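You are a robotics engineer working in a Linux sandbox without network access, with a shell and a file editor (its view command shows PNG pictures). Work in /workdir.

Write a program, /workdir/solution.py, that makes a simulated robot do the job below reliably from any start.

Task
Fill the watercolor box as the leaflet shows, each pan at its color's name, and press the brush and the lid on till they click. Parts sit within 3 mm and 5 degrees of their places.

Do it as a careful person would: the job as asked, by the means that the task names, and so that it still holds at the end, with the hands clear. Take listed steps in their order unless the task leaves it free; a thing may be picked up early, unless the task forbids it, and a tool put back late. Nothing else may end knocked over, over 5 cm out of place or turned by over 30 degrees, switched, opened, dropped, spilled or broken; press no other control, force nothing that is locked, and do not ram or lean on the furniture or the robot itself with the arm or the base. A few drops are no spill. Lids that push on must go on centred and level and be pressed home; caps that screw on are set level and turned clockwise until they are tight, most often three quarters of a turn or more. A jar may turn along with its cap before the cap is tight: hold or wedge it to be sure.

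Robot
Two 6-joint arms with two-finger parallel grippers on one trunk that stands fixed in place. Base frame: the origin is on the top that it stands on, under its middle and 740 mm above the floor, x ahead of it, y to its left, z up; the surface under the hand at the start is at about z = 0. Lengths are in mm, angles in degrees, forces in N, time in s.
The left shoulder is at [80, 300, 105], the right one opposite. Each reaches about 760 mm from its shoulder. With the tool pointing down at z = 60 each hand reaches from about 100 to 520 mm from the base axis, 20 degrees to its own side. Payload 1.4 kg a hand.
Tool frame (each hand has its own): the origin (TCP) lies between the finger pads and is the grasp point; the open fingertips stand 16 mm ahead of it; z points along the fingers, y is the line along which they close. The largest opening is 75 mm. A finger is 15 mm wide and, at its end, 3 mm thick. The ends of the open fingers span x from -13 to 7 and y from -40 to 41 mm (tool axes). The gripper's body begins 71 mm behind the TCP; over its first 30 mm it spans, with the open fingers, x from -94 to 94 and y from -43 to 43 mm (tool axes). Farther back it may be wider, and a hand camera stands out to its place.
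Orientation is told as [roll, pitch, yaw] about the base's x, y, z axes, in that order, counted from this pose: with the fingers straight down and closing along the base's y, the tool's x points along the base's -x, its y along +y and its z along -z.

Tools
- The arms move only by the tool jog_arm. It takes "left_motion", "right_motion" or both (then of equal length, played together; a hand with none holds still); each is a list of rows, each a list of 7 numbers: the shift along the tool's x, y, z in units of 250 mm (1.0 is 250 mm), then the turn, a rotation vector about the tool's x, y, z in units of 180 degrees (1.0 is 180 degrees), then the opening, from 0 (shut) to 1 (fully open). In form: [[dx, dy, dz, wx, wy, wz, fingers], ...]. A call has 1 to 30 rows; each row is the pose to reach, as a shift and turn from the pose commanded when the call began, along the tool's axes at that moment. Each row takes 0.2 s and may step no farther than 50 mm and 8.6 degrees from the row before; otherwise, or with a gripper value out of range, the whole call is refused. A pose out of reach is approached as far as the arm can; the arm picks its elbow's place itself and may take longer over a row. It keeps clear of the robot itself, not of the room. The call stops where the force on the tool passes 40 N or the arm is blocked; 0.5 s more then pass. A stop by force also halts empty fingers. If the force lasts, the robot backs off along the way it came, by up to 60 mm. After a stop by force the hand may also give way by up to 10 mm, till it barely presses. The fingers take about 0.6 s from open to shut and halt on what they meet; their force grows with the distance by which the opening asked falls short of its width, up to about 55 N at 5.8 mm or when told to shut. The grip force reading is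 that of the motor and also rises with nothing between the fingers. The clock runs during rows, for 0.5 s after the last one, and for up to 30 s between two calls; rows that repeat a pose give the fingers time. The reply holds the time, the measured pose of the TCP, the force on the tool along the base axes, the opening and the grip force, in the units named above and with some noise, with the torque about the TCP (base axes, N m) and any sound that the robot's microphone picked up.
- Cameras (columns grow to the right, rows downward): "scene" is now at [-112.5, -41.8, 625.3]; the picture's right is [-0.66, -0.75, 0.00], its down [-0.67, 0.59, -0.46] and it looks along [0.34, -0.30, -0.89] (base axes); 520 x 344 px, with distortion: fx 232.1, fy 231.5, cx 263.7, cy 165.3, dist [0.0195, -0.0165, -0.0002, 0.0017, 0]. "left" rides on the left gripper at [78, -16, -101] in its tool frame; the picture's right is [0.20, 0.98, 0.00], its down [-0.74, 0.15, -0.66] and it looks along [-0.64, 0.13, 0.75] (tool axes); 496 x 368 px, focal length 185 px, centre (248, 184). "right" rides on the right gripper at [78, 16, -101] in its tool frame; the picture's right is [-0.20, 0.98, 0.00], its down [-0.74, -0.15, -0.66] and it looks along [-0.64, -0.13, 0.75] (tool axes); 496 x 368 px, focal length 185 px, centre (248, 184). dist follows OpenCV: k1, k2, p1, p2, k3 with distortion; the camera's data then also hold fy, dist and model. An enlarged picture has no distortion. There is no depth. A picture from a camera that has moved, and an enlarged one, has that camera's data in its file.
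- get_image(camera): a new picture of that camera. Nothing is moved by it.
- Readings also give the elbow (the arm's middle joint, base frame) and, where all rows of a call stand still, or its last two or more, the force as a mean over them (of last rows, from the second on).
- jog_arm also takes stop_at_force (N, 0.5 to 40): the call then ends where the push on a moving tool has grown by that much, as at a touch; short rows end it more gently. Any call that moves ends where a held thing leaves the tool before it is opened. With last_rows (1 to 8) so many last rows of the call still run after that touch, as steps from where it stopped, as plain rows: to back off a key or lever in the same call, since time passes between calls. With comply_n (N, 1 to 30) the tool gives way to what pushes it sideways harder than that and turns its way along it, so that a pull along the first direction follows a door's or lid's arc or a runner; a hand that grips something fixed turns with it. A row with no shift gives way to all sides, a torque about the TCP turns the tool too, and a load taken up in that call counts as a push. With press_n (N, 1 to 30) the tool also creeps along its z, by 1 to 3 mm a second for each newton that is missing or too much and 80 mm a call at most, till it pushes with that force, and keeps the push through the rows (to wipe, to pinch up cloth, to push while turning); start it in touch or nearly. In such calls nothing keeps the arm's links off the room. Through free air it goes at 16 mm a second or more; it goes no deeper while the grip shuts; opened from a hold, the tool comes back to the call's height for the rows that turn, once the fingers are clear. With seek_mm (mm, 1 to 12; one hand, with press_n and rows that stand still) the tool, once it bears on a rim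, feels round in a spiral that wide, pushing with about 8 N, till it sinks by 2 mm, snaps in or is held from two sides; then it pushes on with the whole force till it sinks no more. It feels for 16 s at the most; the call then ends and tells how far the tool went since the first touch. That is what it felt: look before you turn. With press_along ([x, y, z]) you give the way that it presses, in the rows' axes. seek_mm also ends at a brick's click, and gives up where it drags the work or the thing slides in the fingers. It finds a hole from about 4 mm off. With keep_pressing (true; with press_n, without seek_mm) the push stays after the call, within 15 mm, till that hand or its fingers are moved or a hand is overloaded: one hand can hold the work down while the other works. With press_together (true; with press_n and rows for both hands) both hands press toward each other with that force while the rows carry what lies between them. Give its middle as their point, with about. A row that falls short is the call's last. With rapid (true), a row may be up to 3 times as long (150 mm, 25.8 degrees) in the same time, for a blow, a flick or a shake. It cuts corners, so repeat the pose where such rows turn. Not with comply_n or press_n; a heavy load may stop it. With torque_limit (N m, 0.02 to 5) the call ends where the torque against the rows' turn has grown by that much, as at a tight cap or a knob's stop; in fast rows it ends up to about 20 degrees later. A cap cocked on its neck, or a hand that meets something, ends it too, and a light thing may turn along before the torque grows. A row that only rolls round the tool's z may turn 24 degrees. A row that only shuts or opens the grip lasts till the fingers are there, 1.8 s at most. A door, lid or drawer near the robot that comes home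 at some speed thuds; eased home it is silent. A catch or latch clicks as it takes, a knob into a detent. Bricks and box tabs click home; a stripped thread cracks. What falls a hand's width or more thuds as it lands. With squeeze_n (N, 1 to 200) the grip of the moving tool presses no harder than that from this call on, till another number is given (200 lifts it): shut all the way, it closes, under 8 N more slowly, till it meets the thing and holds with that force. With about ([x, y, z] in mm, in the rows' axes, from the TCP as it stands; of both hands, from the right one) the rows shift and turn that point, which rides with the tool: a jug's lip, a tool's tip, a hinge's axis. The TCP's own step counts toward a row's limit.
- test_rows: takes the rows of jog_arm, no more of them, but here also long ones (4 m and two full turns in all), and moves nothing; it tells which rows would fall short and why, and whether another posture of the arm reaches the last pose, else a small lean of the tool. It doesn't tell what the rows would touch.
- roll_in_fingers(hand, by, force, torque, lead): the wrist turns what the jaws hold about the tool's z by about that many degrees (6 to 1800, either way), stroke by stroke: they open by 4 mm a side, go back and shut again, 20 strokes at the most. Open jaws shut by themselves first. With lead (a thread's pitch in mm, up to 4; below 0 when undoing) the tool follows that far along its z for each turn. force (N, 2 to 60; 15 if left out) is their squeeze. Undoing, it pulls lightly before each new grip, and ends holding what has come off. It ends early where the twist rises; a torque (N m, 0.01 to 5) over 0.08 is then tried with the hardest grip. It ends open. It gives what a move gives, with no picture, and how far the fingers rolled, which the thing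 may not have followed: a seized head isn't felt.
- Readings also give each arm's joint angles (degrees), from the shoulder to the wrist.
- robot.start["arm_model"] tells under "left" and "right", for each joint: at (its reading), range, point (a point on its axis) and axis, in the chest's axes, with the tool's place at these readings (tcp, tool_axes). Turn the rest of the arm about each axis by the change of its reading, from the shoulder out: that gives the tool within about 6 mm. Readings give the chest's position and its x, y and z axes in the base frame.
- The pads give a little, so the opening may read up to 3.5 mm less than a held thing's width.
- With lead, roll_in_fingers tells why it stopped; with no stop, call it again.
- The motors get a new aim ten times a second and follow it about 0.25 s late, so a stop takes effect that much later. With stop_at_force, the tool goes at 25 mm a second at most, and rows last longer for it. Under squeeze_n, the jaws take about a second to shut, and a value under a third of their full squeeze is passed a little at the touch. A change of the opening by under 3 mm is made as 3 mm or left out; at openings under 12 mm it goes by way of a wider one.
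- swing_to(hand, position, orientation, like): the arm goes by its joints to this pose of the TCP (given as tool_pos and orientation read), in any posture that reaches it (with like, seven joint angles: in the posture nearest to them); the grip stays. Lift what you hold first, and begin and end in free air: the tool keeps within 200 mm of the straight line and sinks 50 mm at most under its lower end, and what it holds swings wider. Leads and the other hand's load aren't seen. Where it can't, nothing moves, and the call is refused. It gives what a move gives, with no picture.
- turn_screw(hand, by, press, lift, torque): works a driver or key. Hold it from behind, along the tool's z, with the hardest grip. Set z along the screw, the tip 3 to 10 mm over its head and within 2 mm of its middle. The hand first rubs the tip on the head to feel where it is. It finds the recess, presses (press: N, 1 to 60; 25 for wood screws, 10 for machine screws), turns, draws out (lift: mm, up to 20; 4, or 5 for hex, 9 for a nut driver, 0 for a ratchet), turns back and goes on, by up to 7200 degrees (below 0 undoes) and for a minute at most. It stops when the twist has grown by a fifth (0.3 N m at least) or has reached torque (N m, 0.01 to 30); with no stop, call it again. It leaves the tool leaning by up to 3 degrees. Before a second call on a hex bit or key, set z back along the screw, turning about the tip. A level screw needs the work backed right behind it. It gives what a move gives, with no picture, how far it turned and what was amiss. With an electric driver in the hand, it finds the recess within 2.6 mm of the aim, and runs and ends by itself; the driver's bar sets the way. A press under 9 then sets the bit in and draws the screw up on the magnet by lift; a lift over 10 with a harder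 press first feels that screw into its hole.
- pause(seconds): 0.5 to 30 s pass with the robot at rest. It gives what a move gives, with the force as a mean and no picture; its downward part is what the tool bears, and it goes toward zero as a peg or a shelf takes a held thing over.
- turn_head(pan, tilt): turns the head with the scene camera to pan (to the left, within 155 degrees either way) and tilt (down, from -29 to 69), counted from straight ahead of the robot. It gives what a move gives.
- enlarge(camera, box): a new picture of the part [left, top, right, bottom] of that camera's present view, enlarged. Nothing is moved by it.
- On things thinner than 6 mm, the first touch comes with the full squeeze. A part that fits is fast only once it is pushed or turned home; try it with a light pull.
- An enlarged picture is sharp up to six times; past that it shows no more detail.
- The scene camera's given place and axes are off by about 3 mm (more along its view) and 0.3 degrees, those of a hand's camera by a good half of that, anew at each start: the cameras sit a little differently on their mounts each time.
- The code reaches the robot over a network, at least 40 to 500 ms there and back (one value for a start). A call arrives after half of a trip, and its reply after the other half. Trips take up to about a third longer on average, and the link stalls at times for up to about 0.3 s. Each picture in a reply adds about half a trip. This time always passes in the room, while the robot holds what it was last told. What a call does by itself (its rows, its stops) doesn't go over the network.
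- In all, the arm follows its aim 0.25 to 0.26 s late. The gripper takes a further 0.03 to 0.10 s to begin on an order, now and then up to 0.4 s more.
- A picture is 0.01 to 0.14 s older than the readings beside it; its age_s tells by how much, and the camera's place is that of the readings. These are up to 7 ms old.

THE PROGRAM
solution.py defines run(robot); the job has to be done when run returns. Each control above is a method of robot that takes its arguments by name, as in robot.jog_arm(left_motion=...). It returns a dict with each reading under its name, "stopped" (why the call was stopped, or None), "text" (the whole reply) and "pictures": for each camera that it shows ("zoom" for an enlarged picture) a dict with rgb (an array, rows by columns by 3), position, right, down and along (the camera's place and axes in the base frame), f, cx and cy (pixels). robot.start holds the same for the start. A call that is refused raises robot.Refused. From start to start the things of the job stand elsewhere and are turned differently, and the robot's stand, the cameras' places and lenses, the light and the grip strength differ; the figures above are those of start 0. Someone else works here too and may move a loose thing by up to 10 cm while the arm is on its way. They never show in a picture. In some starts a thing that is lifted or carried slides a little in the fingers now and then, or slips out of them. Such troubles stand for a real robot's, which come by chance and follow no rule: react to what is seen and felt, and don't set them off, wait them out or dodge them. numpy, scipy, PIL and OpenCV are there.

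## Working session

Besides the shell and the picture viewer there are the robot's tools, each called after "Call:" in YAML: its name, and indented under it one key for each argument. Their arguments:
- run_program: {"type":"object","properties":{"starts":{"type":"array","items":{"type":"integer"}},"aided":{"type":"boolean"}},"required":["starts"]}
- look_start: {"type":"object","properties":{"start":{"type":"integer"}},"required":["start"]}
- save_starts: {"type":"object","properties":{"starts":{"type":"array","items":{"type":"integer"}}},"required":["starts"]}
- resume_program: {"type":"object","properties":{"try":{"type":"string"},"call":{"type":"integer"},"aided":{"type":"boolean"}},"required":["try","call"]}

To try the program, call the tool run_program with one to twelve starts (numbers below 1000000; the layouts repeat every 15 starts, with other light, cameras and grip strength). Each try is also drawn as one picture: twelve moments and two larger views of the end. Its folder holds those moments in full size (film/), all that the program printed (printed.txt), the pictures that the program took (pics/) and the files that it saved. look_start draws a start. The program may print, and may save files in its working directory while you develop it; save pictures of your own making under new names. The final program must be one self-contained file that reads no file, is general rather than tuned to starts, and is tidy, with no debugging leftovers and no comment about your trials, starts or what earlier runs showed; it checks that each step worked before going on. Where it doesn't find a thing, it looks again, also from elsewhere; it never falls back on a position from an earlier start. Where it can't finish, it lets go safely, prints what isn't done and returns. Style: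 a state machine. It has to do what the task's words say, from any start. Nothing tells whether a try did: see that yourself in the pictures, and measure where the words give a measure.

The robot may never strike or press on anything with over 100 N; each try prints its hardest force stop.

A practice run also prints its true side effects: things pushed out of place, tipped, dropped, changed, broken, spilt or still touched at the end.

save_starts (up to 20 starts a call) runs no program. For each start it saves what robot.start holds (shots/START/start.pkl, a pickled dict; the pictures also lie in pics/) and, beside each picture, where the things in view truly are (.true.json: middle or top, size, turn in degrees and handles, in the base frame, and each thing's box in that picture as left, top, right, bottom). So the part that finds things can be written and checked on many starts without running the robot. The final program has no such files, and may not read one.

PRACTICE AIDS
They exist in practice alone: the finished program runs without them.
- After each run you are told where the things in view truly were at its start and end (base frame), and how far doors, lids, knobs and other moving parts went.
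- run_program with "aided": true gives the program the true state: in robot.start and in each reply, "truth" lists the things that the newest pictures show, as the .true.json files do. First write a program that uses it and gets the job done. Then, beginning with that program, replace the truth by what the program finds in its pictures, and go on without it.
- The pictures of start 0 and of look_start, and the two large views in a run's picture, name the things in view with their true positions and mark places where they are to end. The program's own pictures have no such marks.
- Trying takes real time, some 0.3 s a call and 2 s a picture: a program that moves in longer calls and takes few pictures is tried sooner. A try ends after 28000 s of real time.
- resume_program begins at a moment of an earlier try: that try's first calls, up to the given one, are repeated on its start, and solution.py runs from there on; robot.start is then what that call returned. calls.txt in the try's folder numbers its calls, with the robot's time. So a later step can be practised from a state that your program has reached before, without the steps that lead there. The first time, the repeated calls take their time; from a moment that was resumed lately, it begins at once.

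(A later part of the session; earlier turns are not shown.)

```bash
cd /workdir; ls; ls runs; wc -l src/* dev/*.py; cat src/p1_geometry.py
```

```text
dev
mont.py
pics
runs
shots
solution.py
src
start0
002_start1
003_start5
004_start0
005_start4
005_start5
006_start5
006_start7
  189 src/p1_geometry.py
  175 src/p2_pictures.py
  112 src/p3_things.py
  106 dev/ba0.py
   28 dev/ba1.py
   31 dev/ba2.py
   30 dev/err1.py
   21 dev/err2.py
   24 dev/err3.py
   46 dev/exp1.py
   36 dev/feas.py
   41 dev/kin.py
   21 dev/lib.py
    8 dev/t.py
   24 dev/util.py
  892 total
"""Fill the watercolor box as its leaflet shows, and close it.

The head camera finds the things. The hand cameras then measure each part and the tray from
close by; these looks also calibrate the arms, whose readings are some degrees off. A state
machine takes one part after the other through find, plan, pick, place and check.

Lengths are in mm and angles in degrees. A pose is a 4 x 4 matrix. The frame of a thing has its
origin under its middle, on the surface that it stands on, and z upward.
"""
import itertools
from dataclasses import dataclass, field

import cv2
import numpy as np
from scipy.optimize import least_squares
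from scipy.spatial.transform import Rotation

# ---------------------------------------------------------------------------------------------
# Poses
# ---------------------------------------------------------------------------------------------

X, Y, Z = 0, 1, 2
DOWN = np.diag([-1.0, 1.0, -1.0, 1.0])  # the tool with its fingers straight down


def shift(x=0.0, y=0.0, z=0.0):
    pose = np.eye(4)
    pose[:3, 3] = x, y, z
    return pose


def turn(axis, degrees):
    """The turn about a coordinate axis; an array of angles gives an array of poses."""
    angle = np.radians(degrees)
    pose = np.zeros(np.shape(angle) + (4, 4))
    i, j = (axis + 1) % 3, (axis + 2) % 3
    pose[..., axis, axis] = pose[..., 3, 3] = 1
    pose[..., i, i] = pose[..., j, j] = np.cos(angle)
    pose[..., j, i] = np.sin(angle)
    pose[..., i, j] = -np.sin(angle)
    return pose


def flat(x, y, yaw, z=0.0):
    """The pose of a thing that stands level."""
    return shift(x, y, z) @ turn(Z, yaw)


def nudge(motion):
    """The pose for a shift and a rotation vector."""
    pose = shift(*motion[:3])
    pose[:3, :3] = Rotation.from_rotvec(motion[3:], degrees=True).as_matrix()
    return pose


def motion_of(pose):
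    return np.r_[pose[:3, 3], Rotation.from_matrix(pose[:3, :3]).as_rotvec(degrees=True)]


def inverse(pose):
    return np.linalg.inv(pose)


def carry(pose, points):
    """The points, given in the frame of the pose, in the frame around it."""
    return np.asarray(points, float) @ np.swapaxes(pose[..., :3, :3], -1, -2) + (
        pose[..., None, :3, 3] if pose.ndim > 2 else pose[:3, 3])


def yaw_of(pose):
    return float(np.degrees(np.arctan2(pose[1, 0], pose[0, 0])))


def tilt_of(pose):
    return float(np.degrees(np.arccos(np.clip(pose[2, 2], -1, 1))))


def levelled(pose, z=0.0):
    return flat(pose[0, 3], pose[1, 3], yaw_of(pose), z)


def wrap(degrees, period=360.0):
    return (degrees + period / 2) % period - period / 2


def apart(a, b):
    """The level distance between two poses."""
    return float(np.hypot(*(a[:2, 3] - b[:2, 3])))


def grid(*axes):
    return np.array(list(itertools.product(*axes)), float)


# ---------------------------------------------------------------------------------------------
# The robot's build
# ---------------------------------------------------------------------------------------------

SIDE = {"left": 1, "right": -1}
JOINT_AXES = (Z, Y, Y, Y, X, Z)
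LINKS = ((20, 0, 0), (0, 0, 264), (-60, 0, 245), (0, 0, 74), (0, 0, 0), (44, 0, 166.5))
JOINT_LOW = np.array([-148.0, -88.0, 22.0, -88.0, -88.0, -118.0])
JOINT_HIGH = np.array([148.0, 118.0, 175.0, 88.0, 88.0, 118.0])
OPENING = 75.0
FINGER_REACH = 16.0  # how far the fingertips stand ahead of the TCP

# Balls (x, y, z, radius) that cover each link, in the frame of the joint before it.
LINK_BALLS = (
    [(0, 0, -60, 50), (20, 0, 0, 52)],
    [(0, 0, z, 40) for z in (50, 95, 140, 185, 225)] + [(0, 0, 264, 50)],
    [(-45, 0, 8, 48)] + [(-60, 0, z, 38) for z in (60, 100, 140, 180, 215)],
    [(0, 0, 0, 44), (0, 0, 38, 42), (-48, 0, 74, 42), (18, 0, 74, 34)],
    [(0, 0, 25, 33), (0, 0, 58, 33)],
)
POLE_BALLS = np.array([(0, 0, 10, 52)] + [(-0.3 * z, 0, z, 30) for z in range(50, 500, 30)])


def arm_base(hand):
    return shift(60, 300 * SIDE[hand], 105)


def joint_frames(hand, joints):
    """The frames of the six joints and of the tool; also for an array of postures."""
    joints = np.asarray(joints, float)
    frames, pose = [], arm_base(hand)
    for i, (axis, link) in enumerate(zip(JOINT_AXES, LINKS)):
        frames.append(pose @ turn(axis, joints[..., i]))
        pose = frames[-1] @ shift(*link)
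    return frames + [pose]


def tool_pose(hand, joints):
    return joint_frames(hand, joints)[-1]


def joints_for(hand, pose):
    """The elbow-up posture for a tool pose (or an array of them); NaN where it is too far."""
    wrist = pose[..., :3, 3] - 44 * pose[..., :3, 0] - 166.5 * pose[..., :3, 2]
    wrist = wrist - arm_base(hand)[:3, 3]
    swing = np.arctan2(wrist[..., 1], wrist[..., 0])
    axes = turn(Z, -np.degrees(swing)) @ pose
    pitch = np.arctan2(axes[..., 0, 2], axes[..., 2, 2]) % (2 * np.pi)
    out = np.hypot(wrist[..., 0], wrist[..., 1]) - 20 - 74 * np.sin(pitch)
    up = wrist[..., 2] - 74 * np.cos(pitch)
    upper, fore = 264.0, np.hypot(60, 245)
    cosine = (out ** 2 + up ** 2 - upper ** 2 - fore ** 2) / (2 * upper * fore)
    bend = np.arccos(np.where(abs(cosine) <= 1, cosine, np.nan))
    shoulder = np.arctan2(out, up) - np.arctan2(fore * np.sin(bend), upper + fore * cosine)
    elbow = bend + np.arctan2(60, 245)
    return np.degrees(np.stack([
        swing, shoulder, elbow, pitch - shoulder - elbow,
        -np.arcsin(np.clip(axes[..., 1, 2], -1, 1)),
        np.arctan2(axes[..., 1, 0], axes[..., 1, 1])], -1))


def joint_room(joints):
    """How far the posture keeps from the nearest joint limit; below zero if out of reach."""
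    room = np.minimum(joints - JOINT_LOW, JOINT_HIGH - joints).min(-1)
    return np.nan_to_num(room, nan=-100.0)


def hand_balls(hand, width):
    """Balls that cover the gripper, its fingers and its camera, in the tool's frame."""
    balls = [(x, y, -74, 19) for x in (-76, -43, -10) for y in (-26, 0, 26)]
    balls += [(92, -17 * SIDE[hand], -110, 20), (60, -14 * SIDE[hand], -112, 10),
              (25, -8 * SIDE[hand], -115, 10)]
    # At each height over the fingertip: its thickness, and how far back it spans.
    for height, thick, back in ((0, 3, -5.5), (3, 3.5, -8), (6, 4, -10), (10, 4.6, -13),
                                (14, 5.2, -16), (19, 6, -20), (25, 7, -25), (33, 9.5, -32),
                                (43, 13, -41), (55, 17, -56), (70, 24, -92)):
        radius = thick / 2
        count = 1 + int(np.ceil((12 - back - thick) / (thick + 2)))
        front = 5.5 + min(height, 6) * 0.2 + height * 0.04
        for x in np.linspace(back + radius, front - radius, count):
            for side in (1, -1):
                balls.append((x, side * (width / 2 + radius),
                              FINGER_REACH - max(height, radius), radius))
    return np.array(balls, float)


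def body_balls(hand, joints, tool_balls):
    """The middles and radii of all balls of an arm in a posture (or an array of postures)."""
    frames = joint_frames(hand, joints)
    groups = [np.array(balls, float) for balls in LINK_BALLS] + [tool_balls]
    middles = [carry(frame, balls[:, :3])
               for frame, balls in zip(frames[:5] + frames[6:], groups)]
    return np.concatenate(middles, -2), np.concatenate([balls[:, 3] for balls in groups])
```

```bash
cd /workdir; cat src/p2_pictures.py; cat src/p3_things.py
```

```text
# ---------------------------------------------------------------------------------------------
# Pictures
# ---------------------------------------------------------------------------------------------

class View:
    """A picture without distortion, with its lens and the pose that was read for its camera."""

    def __init__(self, rgb, lens, camera):
        self.rgb = rgb
        self.focal, self.middle = lens[0], np.array(lens[1:], float)
        self.camera = camera
        self.size = np.array(rgb.shape[1::-1])
        self.layers = {}

    @classmethod
    def of(cls, picture):
        axes = np.array([picture["right"], picture["down"], picture["along"]], float).T
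        camera = shift(*picture["position"])
        camera[:3, :3] = Rotation.from_matrix(axes).as_matrix()
        rgb, lens = np.ascontiguousarray(picture["rgb"]), [picture[k] for k in ("f", "cx", "cy")]
        if picture.get("dist") is not None:
            ideal = np.array([[lens[0], 0, lens[1] - 0.5], [0, lens[0], lens[2] - 0.5], [0, 0, 1]])
            real = ideal.copy()
            real[1, 1] = picture.get("fy", lens[0])
            rgb = cv2.undistort(rgb, real, np.array(picture["dist"], float), None, ideal)
        return cls(rgb, lens, camera)

    @classmethod
    def joined(cls, views):
        """One picture from overlapping enlargements of the same view."""
        focal = views[0].focal
        low = np.min([-v.middle * focal / v.focal for v in views], 0)
        high = np.max([(v.size - v.middle) * focal / v.focal for v in views], 0)
        size = tuple(int(n) for n in high - low)
        total, weights = np.zeros(size[::-1] + (3,), np.float32), np.zeros(size[::-1], np.float32)
        for view in views:
            scale = focal / view.focal
            offset = (0.5 - view.middle) * scale - low - 0.5
            warp = np.array([[scale, 0, offset[0]], [0, scale, offset[1]]])
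            ramps = [np.minimum(np.arange(n), np.arange(n)[::-1]) + 0.01 for n in view.size]
            weight = cv2.warpAffine(np.outer(ramps[1], ramps[0]).astype(np.float32), warp, size)
            total += weight[..., None] * cv2.warpAffine(
                view.rgb, warp, size, flags=cv2.INTER_CUBIC, borderMode=cv2.BORDER_REPLICATE)
            weights += weight
        rgb = total / np.maximum(weights, 1e-9)[..., None]
        return cls(np.clip(rgb + 0.5, 0, 255).astype(np.uint8), (focal, *-low), views[0].camera)

    def pixels(self, points):
        """Where points, given in the camera's frame, show."""
        return self.middle + self.focal * points[..., :2] / np.maximum(points[..., 2:], 1.0)

    def show(self, points):
        """Where points, given in the base frame, show."""
        return self.pixels(carry(inverse(self.camera), points))

    def holds(self, pixels, border=0.0):
        return ((pixels >= border) & (pixels <= self.size - border)).all(-1)

    def on_level(self, pixels, z):
        """The points at height z that show at these pixels."""
        rays = (np.asarray(pixels, float) - self.middle) / self.focal
        rays = np.concatenate([rays, np.ones(rays.shape[:-1] + (1,))], -1) @ self.camera[:3, :3].T
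        eye = self.camera[:3, 3]
        return eye + rays * (z - eye[2]) / np.minimum(rays[..., 2:], -1e-3)

    def layer(self, kind, blur=0.8):
        """The picture as one channel with even noise: "white" is high for white alone."""
        if (kind, blur) not in self.layers:
            rgb = self.rgb.astype(np.float32)
            channel = rgb.min(2) if kind == "white" else rgb.mean(2)
            self.layers[kind, blur] = cv2.GaussianBlur(np.sqrt(channel + 5), (0, 0), blur)
        return self.layers[kind, blur]


def sample(image, pixels):
    """The image's values at an array of pixels of any shape."""
    where = (np.clip(pixels, -1e4, 1e4).reshape(-1, 2) - 0.5).astype(np.float32)
    count = len(where)
    where = np.pad(where, ((0, -count % 512 or 512), (0, 0))).reshape(-1, 512, 2)
    values = cv2.remap(image, where, None, cv2.INTER_LINEAR, borderMode=cv2.BORDER_REPLICATE)
    return values.reshape((-1,) + image.shape[2:])[:count].reshape(
        pixels.shape[:-1] + image.shape[2:])


def robot_mask(view, postures, margin=12.0):
    """Where the robot itself may show in a picture of the head camera."""
    mask = np.zeros(view.rgb.shape[:2], np.uint8)
    groups = [body_balls(hand, joints, hand_balls(hand, OPENING))
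              for hand, joints in postures.items()] + [(POLE_BALLS[:, :3], POLE_BALLS[:, 3])]
    rays = np.random.default_rng(0).normal(size=(60, 3))
    rays /= np.linalg.norm(rays, axis=1, keepdims=True)
    for middles, radii in groups:
        for middle, radius in zip(carry(inverse(view.camera), middles), radii):
            skin = middle + rays * (radius + margin)
            skin = skin[skin[:, 2] > 30]
            if len(skin) > 2:
                cv2.fillConvexPoly(mask, cv2.convexHull(view.pixels(skin).astype(np.int32)), 1)
    return mask


def placed(points, places):
    """The points of a level thing at each of several places (x, y, yaw)."""
    poses = turn(Z, places[:, 2])
    poses[:, :2, 3] = places[:, :2]
    return carry(poses, points)


def climb(score, place, step, rounds=7):
    """The best place (x, y, yaw) near the given one, by ever finer steps, and its score."""
    moves = grid(*[(-1, -0.5, 0, 0.5, 1)] * 3) * step
    for i in range(rounds):
        places = place + moves * 0.55 ** i
        scores = score(places)
        place = places[scores.argmax()]
    return place, float(scores.max())


# ---------------------------------------------------------------------------------------------
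# The leaflet's stand, the one tall thing that the arms have to get round
# ---------------------------------------------------------------------------------------------

LEAFLET_WIDTH, LEAFLET_HEIGHT, LEAFLET_LEAN = 420.0, 297.0, 30.0
LEAFLET_SHEET = turn(X, 90 - LEAFLET_LEAN)  # x along its foot, y up the sheet, z out of its face


def leaflet_points(inset):
    """Points along the sheet's four edges, moved inward by inset."""
    steps = np.linspace(0.03, 0.97, 16)
    xs, ys = (steps - 0.5) * LEAFLET_WIDTH, steps * LEAFLET_HEIGHT
    side = LEAFLET_WIDTH / 2 - inset
    return carry(LEAFLET_SHEET, np.vstack([
        grid(xs, (inset, LEAFLET_HEIGHT - inset), (0,)), grid((-side, side), ys, (0,))]))


def find_leaflet(views, masks):
    """The pose of the sheet's foot: where its outline parts bright paper from darker things."""
    face = carry(LEAFLET_SHEET, grid(np.linspace(-190, 190, 9), np.linspace(20, 277, 7), (0,)))
    papers = []
    for view, mask in zip(views, masks):
        rgb = cv2.GaussianBlur(view.rgb.astype(np.float32), (0, 0), 0.7)
        table = table_colour(view, mask)
        paper = np.clip(((rgb / table).min(2) - 1.05) / 0.2, 0, 1).astype(np.float32)
        papers.append((view, paper, 1 - mask.astype(np.float32)))

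    def scorer(inset):
        def score(places):
            total = 0
            inner, outer, middle = (placed(points, places) for points in
                                    (leaflet_points(inset), leaflet_points(-inset), face))
            for view, paper, free in papers:
                pixels = [view.show(points) for points in (inner, outer, middle)]
                seen = [sample(free, p) * view.holds(p) for p in pixels]
                values = [sample(paper, p) for p in pixels]
                total = total + (seen[0] * seen[1] * (1.5 * values[0] - values[1] - 0.5)).mean(1)
                total = total + (seen[2] * (values[2] - 0.5)).mean(1)
            return total / len(papers)
        return score

    places = grid(np.arange(200, 901, 25), np.arange(-700, 701, 25), np.arange(-180, 180, 8))
    facing = np.radians(places[:, 2] - 90)
    places = places[places[:, 0] * np.cos(facing) + places[:, 1] * np.sin(facing) < 60]
    scores = np.concatenate([scorer(18)(part) for part in np.array_split(places, 30)])
    best = [climb(scorer(6), climb(scorer(14), place, (16, 16, 5), 3)[0], (8, 8, 2), 4)
            for place in places[np.argsort(-scores)[:12]]]
    place, score = max(best, key=lambda found: found[1])
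    return flat(*place), score


def table_colour(view, mask):
    """The colour of the bare top in front of the robot."""
    pixels = view.show(grid(np.arange(60, 560, 20), np.arange(-240, 241, 20), (0,)))
    pixels = pixels[view.holds(pixels) & (sample(mask, pixels) == 0)]
    return np.median(sample(view.rgb, pixels), 0).astype(np.float32)


# ---------------------------------------------------------------------------------------------
# The things of the job
# ---------------------------------------------------------------------------------------------

DECK, FLOOR = 11.5, 6.0  # heights of the tray's deck and of its pockets' floors
PAN_COLUMNS, PAN_ROW = np.arange(-102.0, 15.0, 29.0), 31.0
CLIP_COLUMNS = (-66.0, -6.0)
BRUSH_AXIS = 17.0  # height of the brush's axis on its rest
LID_TOP = 42.0
WARM_ROW = ("yellow", "orange", "red", "pink", "purple")
COOL_ROW = ("blue", "teal", "green", "brown", "black")
COLOURS = WARM_ROW + COOL_ROW


def block(size, at=(0, 0, 0), rounding=0.0):
    """A box (pose, half size, radius of its upright edges) that stands on the point at."""
    return shift(at[0], at[1], at[2] + size[2] / 2), np.array(size) / 2, rounding


BLOCKS = {
    "pan": [block((24, 36, 14))],
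    "vial": [block((20, 20, 30), rounding=10)],
    "cup": [block((38, 38, 28), rounding=19)],
    "dish": [block((44, 44, 18))],
    "brush": [block((150, 10, 10), (0, 0, -5))],
    "rest": [block((88, 26, 4))] + [block((10, 24, 17), (x, 0, 0)) for x in (-34, 34)],
    "lid": [block((261, 141, LID_TOP)), block((64, 16, 18), (0, 0, LID_TOP))],
    "tray": [block((262, 142, DECK))] + [block((8, 16, 28), (x, 0, 0)) for x in CLIP_COLUMNS]
    + [block((4, 14, 25), (x, 0, 0)) for x in (-114.5, 42.5)],
    "leaflet": [(LEAFLET_SHEET @ shift(0, LEAFLET_HEIGHT / 2, -3),
                 np.array([LEAFLET_WIDTH / 2, LEAFLET_HEIGHT / 2, 3]), 0.0),
                block((420, 190, 3), (0, 95, 0)), block((240, 130, 90), (0, 122, 0)),
                block((240, 55, 180), (0, 135, 0))],
}


@dataclass
class Thing:
    name: str
    kind: str
    pose: np.ndarray = None  # where it was last seen, if anywhere
    seat: np.ndarray = None  # its place in the tray's frame
    done: bool = False
    tries: int = 0


def job_parts():
    """The parts in the order of the leaflet's steps."""
    parts = []
    for row, y in ((WARM_ROW, PAN_ROW), (COOL_ROW, -PAN_ROW)):
        # The pans beside the clips go in first, while the fingers have room at their long sides.
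        parts += [Thing(row[i], "pan", seat=shift(PAN_COLUMNS[i], y, FLOOR))
                  for i in (1, 3, 0, 2, 4)]
    return parts + [Thing("vial", "vial", seat=shift(53, 35, FLOOR)),
                    Thing("dish", "dish", seat=shift(96, -30, FLOOR)),
                    Thing("cup", "cup", seat=shift(99, 31, FLOOR)),
                    Thing("brush", "brush", seat=shift(-36, 0, 20)),
                    Thing("lid", "lid", seat=shift(0, 0, FLOOR))]


def twins(kind):
    """The turns after which a thing of this kind looks and serves the same."""
    if kind == "brush":
        return turn(X, np.arange(-60, 61, 15))
    return turn(Z, np.arange(0, 360, {"pan": 180, "lid": 180, "dish": 90}.get(kind, 15)))


@dataclass
class Grip:
    tool: np.ndarray  # the tool's pose in the thing's frame
    width: float
    cost: float


def grips(kind):
    """The ways to hold a thing. The tool leans about its closing line only, to reach far."""
    # The tool's turn, the width there, the fingertips' height and their shifts along the side.
    sides = {
        "pan": [(0, 36, 7.5, (0, 5, -5)), (90, 24, 7.5, (0, 6, -6))],
        "vial": [(0, 20, 8, (0,))],
        "cup": [(0, 38, 12, (0,))],
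        "dish": [(0, 44, 8, (0, 8))],
        "brush": [(yaw, 10, -5, (0, 10, -10)) for yaw in (0, 180)],
        "lid": [(0, 16, LID_TOP + 4, (0, 12))],
    }[kind]
    found = []
    for yaw, width, height, offsets in sides:
        for offset, lean in itertools.product(offsets, (0, 10, -10, 20, -20, 25, 30, -30, 35)):
            tip = shift(-offset, 0, height + 5.5 * np.sin(np.radians(abs(lean))))
            tool = turn(Z, yaw) @ tip @ turn(Y, -lean) @ DOWN @ shift(z=-FINGER_REACH)
            found.append(Grip(tool, width, (lean / 15) ** 2 + abs(offset) / 4))
    return found


def gaps(middles, radii, blocks):
    """The least distance from each ball to any of the blocks (pose, half size, rounding)."""
    least = np.full(middles.shape[:-1], 1e3)
    for pose, half, rounding in blocks:
        over = abs(carry(inverse(pose), middles)) - half
        beside = over[..., :2] + rounding
        beside = (np.linalg.norm(np.maximum(beside, 0), axis=-1)
                  + np.minimum(beside.max(-1), 0) - rounding)
        both = np.stack([beside, over[..., 2]], -1)
        least = np.minimum(least, np.linalg.norm(np.maximum(both, 0), axis=-1)
                           + np.minimum(both.max(-1), 0))
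    return least - radii


def blocks_of(kind, pose):
    return [(pose @ local, half, rounding) for local, half, rounding in BLOCKS[kind]]
```

```bash
cd /workdir; cat dev/lib.py dev/feas.py dev/kin.py dev/exp1.py; cat mont.py
```

```text
import glob,sys,pickle,json,time
sys.path.insert(0,'/workdir')
from mont import mont
for f in sorted(glob.glob('/workdir/src/p*.py')): exec(compile(open(f).read(),f,'exec'))
np.set_printoptions(suppress=True,linewidth=200,precision=2)
def q6(hand,j):
    s=-SIDE[hand]
    return np.array([s*j[0],j[1],j[3],j[4],s*(j[5]-90),s*j[6]])
def start(s): return pickle.load(open(f'/workdir/shots/{s}/start.pkl','rb'))
def truth(s):
    th={}
    for c in ['scene','left','right']:
        for t in json.load(open(f'/workdir/shots/{s}/pics/000_{c}.true.json'))['things']: th[t['name']]=t
    return th
def loadpic(f):
    p=json.load(open(f[:-4]+'.json')); p['rgb']=cv2.imread(f)[:,:,::-1]; return View.of(p)
def dots(im,px,col=(0,255,0),s=1,r=10):
    for u in px.reshape(-1,2):
        if abs(u).max()<5000: cv2.circle(im,(int((u[0]*s-.5)*16),int((u[1]*s-.5)*16)),r,col,-1,cv2.LINE_AA,4)
    return im
def bgr(v,s=1): return cv2.resize(v.rgb[:,:,::-1],None,fx=s,fy=s,interpolation=cv2.INTER_CUBIC)
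from lib import *
LF=pickle.load(open('leaflets.pkl','rb'))
def layout(s):
    th=truth(s); parts=job_parts(); key={'vial':'amber vial','cup':'steel water cup','dish':'square mixing dish','brush':'travel brush','lid':'clear lid'}
    P=lambda t,z=0:flat(t['centre'][0],t['centre'][1],t['yaw'],z)
    for p in parts:
        t=th.get(key.get(p.name,p.name+' paint pan'))
        if t: p.pose=P(t,17 if p.kind=='brush' else 0)
    return P(th['watercolor tray']),parts
def clear(hand,T,w,blocks):
    q=joints_for(hand,T); room=joint_room(q); ok=room>3; c=np.full(len(T),-99.)
    if ok.any():
        m,r=body_balls(hand,q[ok],hand_balls(hand,w))
        g=np.minimum(gaps(m,r,blocks),m[...,2]-r)
        g=np.minimum(g,(np.linalg.norm(m[:,8:,None]-POLE_BALLS[:,:3],axis=-1)-POLE_BALLS[:,3]).min(-1).min()*0+1e3)
        c[ok]=(g-np.where(r>9,6,0.3))[:,2:].min(1)
    return c,room
if __name__=='__main__':
  for s in map(int,sys.argv[1:]):
    tray,parts=layout(s); line=f'{s}: '
    rest=[levelled(p.pose) for p in parts if p.kind=='brush' and p.pose is not None]
    for p in parts:
        if p.pose is None: line+=p.name+':? '; continue
        B=blocks_of('tray',tray)+blocks_of('leaflet',LF[s])+sum([blocks_of(o.kind,o.pose) for o in parts if o is not p and o.pose is not None],[])+sum([blocks_of('rest',r) for r in rest],[])
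        best=None; pk=set(); pl=set(); S=twins(p.kind)
        for h in SIDE:
            for g in grips(p.kind):
                if best and g.cost>=best[0]: continue
                a,_=clear(h,p.pose@S@g.tool,g.width+12,B); b,_=clear(h,tray@p.seat@S@g.tool,g.width+3,B)
                lean=round(np.degrees(np.arcsin(g.tool[2,0]))*-1)
                if a.max()>0: pk.add((h[0],lean))
                if b.max()>0: pl.add((h[0],lean))
                if a.max()>0 and b.max()>0: best=(g.cost,f'{h[0]}{lean}w{g.width}'+('' if g.cost==(lean/15)**2 else 'o'))
        line+=p.name+':'+(best[1] if best else f'[NO pick{sorted(pk)} place{sorted(pl)}]'.replace("'",'').replace(', ','').replace('(','').replace(')',' '))+' '
        p.pose=tray@p.seat
    print(line,flush=True)
import numpy as np
from scipy.spatial.transform import Rotation
SIDE={'left':1,'right':-1}
def rot(axis,deg):
    return Rotation.from_rotvec(np.radians(deg)*np.asarray(axis,float)).as_matrix()
def pose(R=None,p=(0,0,0)):
    T=np.eye(4)
    if R is not None: T[:3,:3]=R
    T[:3,3]=p
    return T
X,Y,Z=np.eye(3)
DOWN=np.diag([-1.,1,-1])
def from_reading(p,rpy):
    return pose(Rotation.from_euler('xyz',rpy,degrees=True).as_matrix()@DOWN,p)
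def to_rpy(T):
    return Rotation.from_matrix(T[:3,:3]@DOWN).as_euler('xyz',degrees=True)
def tool(p,yaw=0,lean=0):
    return pose(rot(Z,yaw)@rot(Y,-lean)@DOWN,p)
def q6(hand,j):
    s=-SIDE[hand]
    return np.array([s*j[0],j[1],j[3],j[4],s*(j[5]-90),s*j[6]])
def frames(hand,q):
    T1=pose(rot(Z,q[0]),(60,300*SIDE[hand],105))
    T2=T1@pose(rot(Y,q[1]),(20,0,0))
    T3=T2@pose(rot(Y,q[2]),(0,0,264))
    T4=T3@pose(rot(Y,q[3]),(-60,0,245))
    T5=T4@pose(rot(X,q[4]),(0,0,74))
    T6=T5@pose(rot(Z,q[5]),(0,0,0))
    return [T1,T2,T3,T4,T5,T6,T6@pose(None,(44,0,166.5))]
def fk(hand,q): return frames(hand,q)[-1]
def ik(hand,T):
    W=T[:3,3]-44*T[:3,0]-166.5*T[:3,2]-np.array([60,300*SIDE[hand],105])
    a=np.arctan2(W[1],W[0])
    R=rot(Z,-np.degrees(a))@T[:3,:3]
    pitch=np.arctan2(R[0,2],R[2,2])%(2*np.pi)
    q5=-np.arcsin(R[1,2]); q6_=np.arctan2(R[1,0],R[1,1])
    r=np.hypot(W[0],W[1])-20-74*np.sin(pitch); h=W[2]-74*np.cos(pitch)
    L=np.hypot(60,245); c=(r*r+h*h-264**2-L*L)/(2*264*L)
    if abs(c)>1: return None
    e=np.arccos(c); q2=np.arctan2(r,h)-np.arctan2(L*np.sin(e),264+L*c); q3=e+np.arctan2(60,245)
    return np.degrees([a,q2,q3,pitch-q2-q3,q5,q6_])
import time,pickle
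class Log:
    def __init__(s,robot): s.r=robot; s.log=[('start',{},robot.start,0)]; s.last=robot.start
    def __getattr__(s,n):
        def f(**k):
            t=time.time(); r=getattr(s.r,n)(**k); s.log.append((n,k,r,time.time()-t))
            if 'left_tool_pos' in r: s.last=r
            return r
        return f
    def save(s): pickle.dump(s.log,open('log.pkl','wb'))
def read(R,h): return from_reading(R.last[h+'_tool_pos'],R.last[h+'_orientation'])
def rows_to(A,B,g,step=40,ang=7):
    D=np.linalg.inv(A)@B; rv=Rotation.from_matrix(D[:3,:3]).as_rotvec(degrees=True)
    n=int(max(1,np.ceil(np.linalg.norm(D[:3,3])/step),np.ceil(np.linalg.norm(rv)/ang)))
    return [list(D[:3,3]*k/n/250)+list(rv*k/n/180)+[g] for k in range(1,n+1)]
def go(R,h,B,g=1.0,**k):
    r=R.jog_arm(**{h+'_motion':rows_to(read(R,h),B,g)},**k)
    T=read(R,h)
    print(h,'err',np.round(T[:3,3]-B[:3,3],1),np.round(Rotation.from_matrix(T[:3,:3]@B[:3,:3].T).as_rotvec(degrees=True),1),r[h+'_ft_force'],r['stopped'],'t',r['t'],'real %.1f'%R.log[-1][3],list(r['pictures']))
    return r
def proj(p,P):
    d=np.array(P,float)-p['position']
    return p['cx']+p['f']*d@p['right']/(d@p['along']), p['cy']+p['f']*d@p['down']/(d@p['along'])
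def zoom(R,cam,p,P,w):
    u,v=proj(p,P); H,W=p['rgb'].shape[:2]; h=w*H/W
    u=np.clip(u,w/2,W-w/2); v=np.clip(v,h/2,H-h/2)
    return R.enlarge(camera=cam,box=[int(u-w/2),int(v-h/2),int(u+w/2),int(v+h/2)])
LO=np.array([-148,-88,16,-88,-88,-118.]);HI=np.array([148,118,175,88,88,118.])
def okq(q,m=4): return q is not None and (q>LO+m).all() and (q<HI-m).all()
CMD={}
def goq(R,h,B,g=1.0,quiet=True):
    A=CMD.get(h,read(R,h)); qa=ik(h,A); qb=ik(h,B)
    n=int(max(2,np.ceil(max(abs(qb-qa).max()/5,Rotation.from_matrix(A[:3,:3].T@B[:3,:3]).magnitude()*57.3/5)),np.ceil(np.linalg.norm(B[:3,3]-A[:3,3])/30)))
    Ts=[fk(h,qa+(qb-qa)*k/n) for k in range(1,n+1)]
    while Ts:
        rows=[]
        for T in Ts[:18]:
            D=np.linalg.inv(A)@T; rows.append(list(D[:3,3]/250)+list(Rotation.from_matrix(D[:3,:3]).as_rotvec(degrees=True)/180)+[g])
        A=Ts[:18][-1]; Ts=Ts[18:]
        r=R.jog_arm(**{h+'_motion':rows})
    CMD[h]=B; T=read(R,h)
    if not quiet or r['stopped']: print(h,'err',np.round(T[:3,3]-B[:3,3],1),np.round(Rotation.from_matrix(T[:3,:3]@B[:3,:3].T).as_rotvec(degrees=True),1),r[h+'_ft_force'],r['stopped'])
    return r
def tiles(R,cam='scene',W=520,H=344,n=3,k=2.5):
    w,h=W/k,H/k
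    return [R.enlarge(camera=cam,box=[int(x),int(y),int(x+w),int(y+h)])['pictures']['zoom'] for y in np.linspace(0,H-h,n) for x in np.linspace(0,W-w,n)]
import sys,cv2,numpy as np
def mont(files,out,cols=3,scale=1.0):
    ims=[cv2.imread(f) if isinstance(f,str) else f for f in files]
    h=max(i.shape[0] for i in ims); w=max(i.shape[1] for i in ims)
    rows=(len(ims)+cols-1)//cols
    m=np.zeros((rows*h,cols*w,3),np.uint8)
    for k,i in enumerate(ims):
        m[k//cols*h:k//cols*h+i.shape[0],k%cols*w:k%cols*w+i.shape[1]]=i
    if scale!=1: m=cv2.resize(m,None,fx=scale,fy=scale,interpolation=cv2.INTER_CUBIC if scale>1 else cv2.INTER_AREA)
    cv2.imwrite(out,m)
if __name__=='__main__':
    mont(sys.argv[4:],sys.argv[1],int(sys.argv[2]),float(sys.argv[3]))
```

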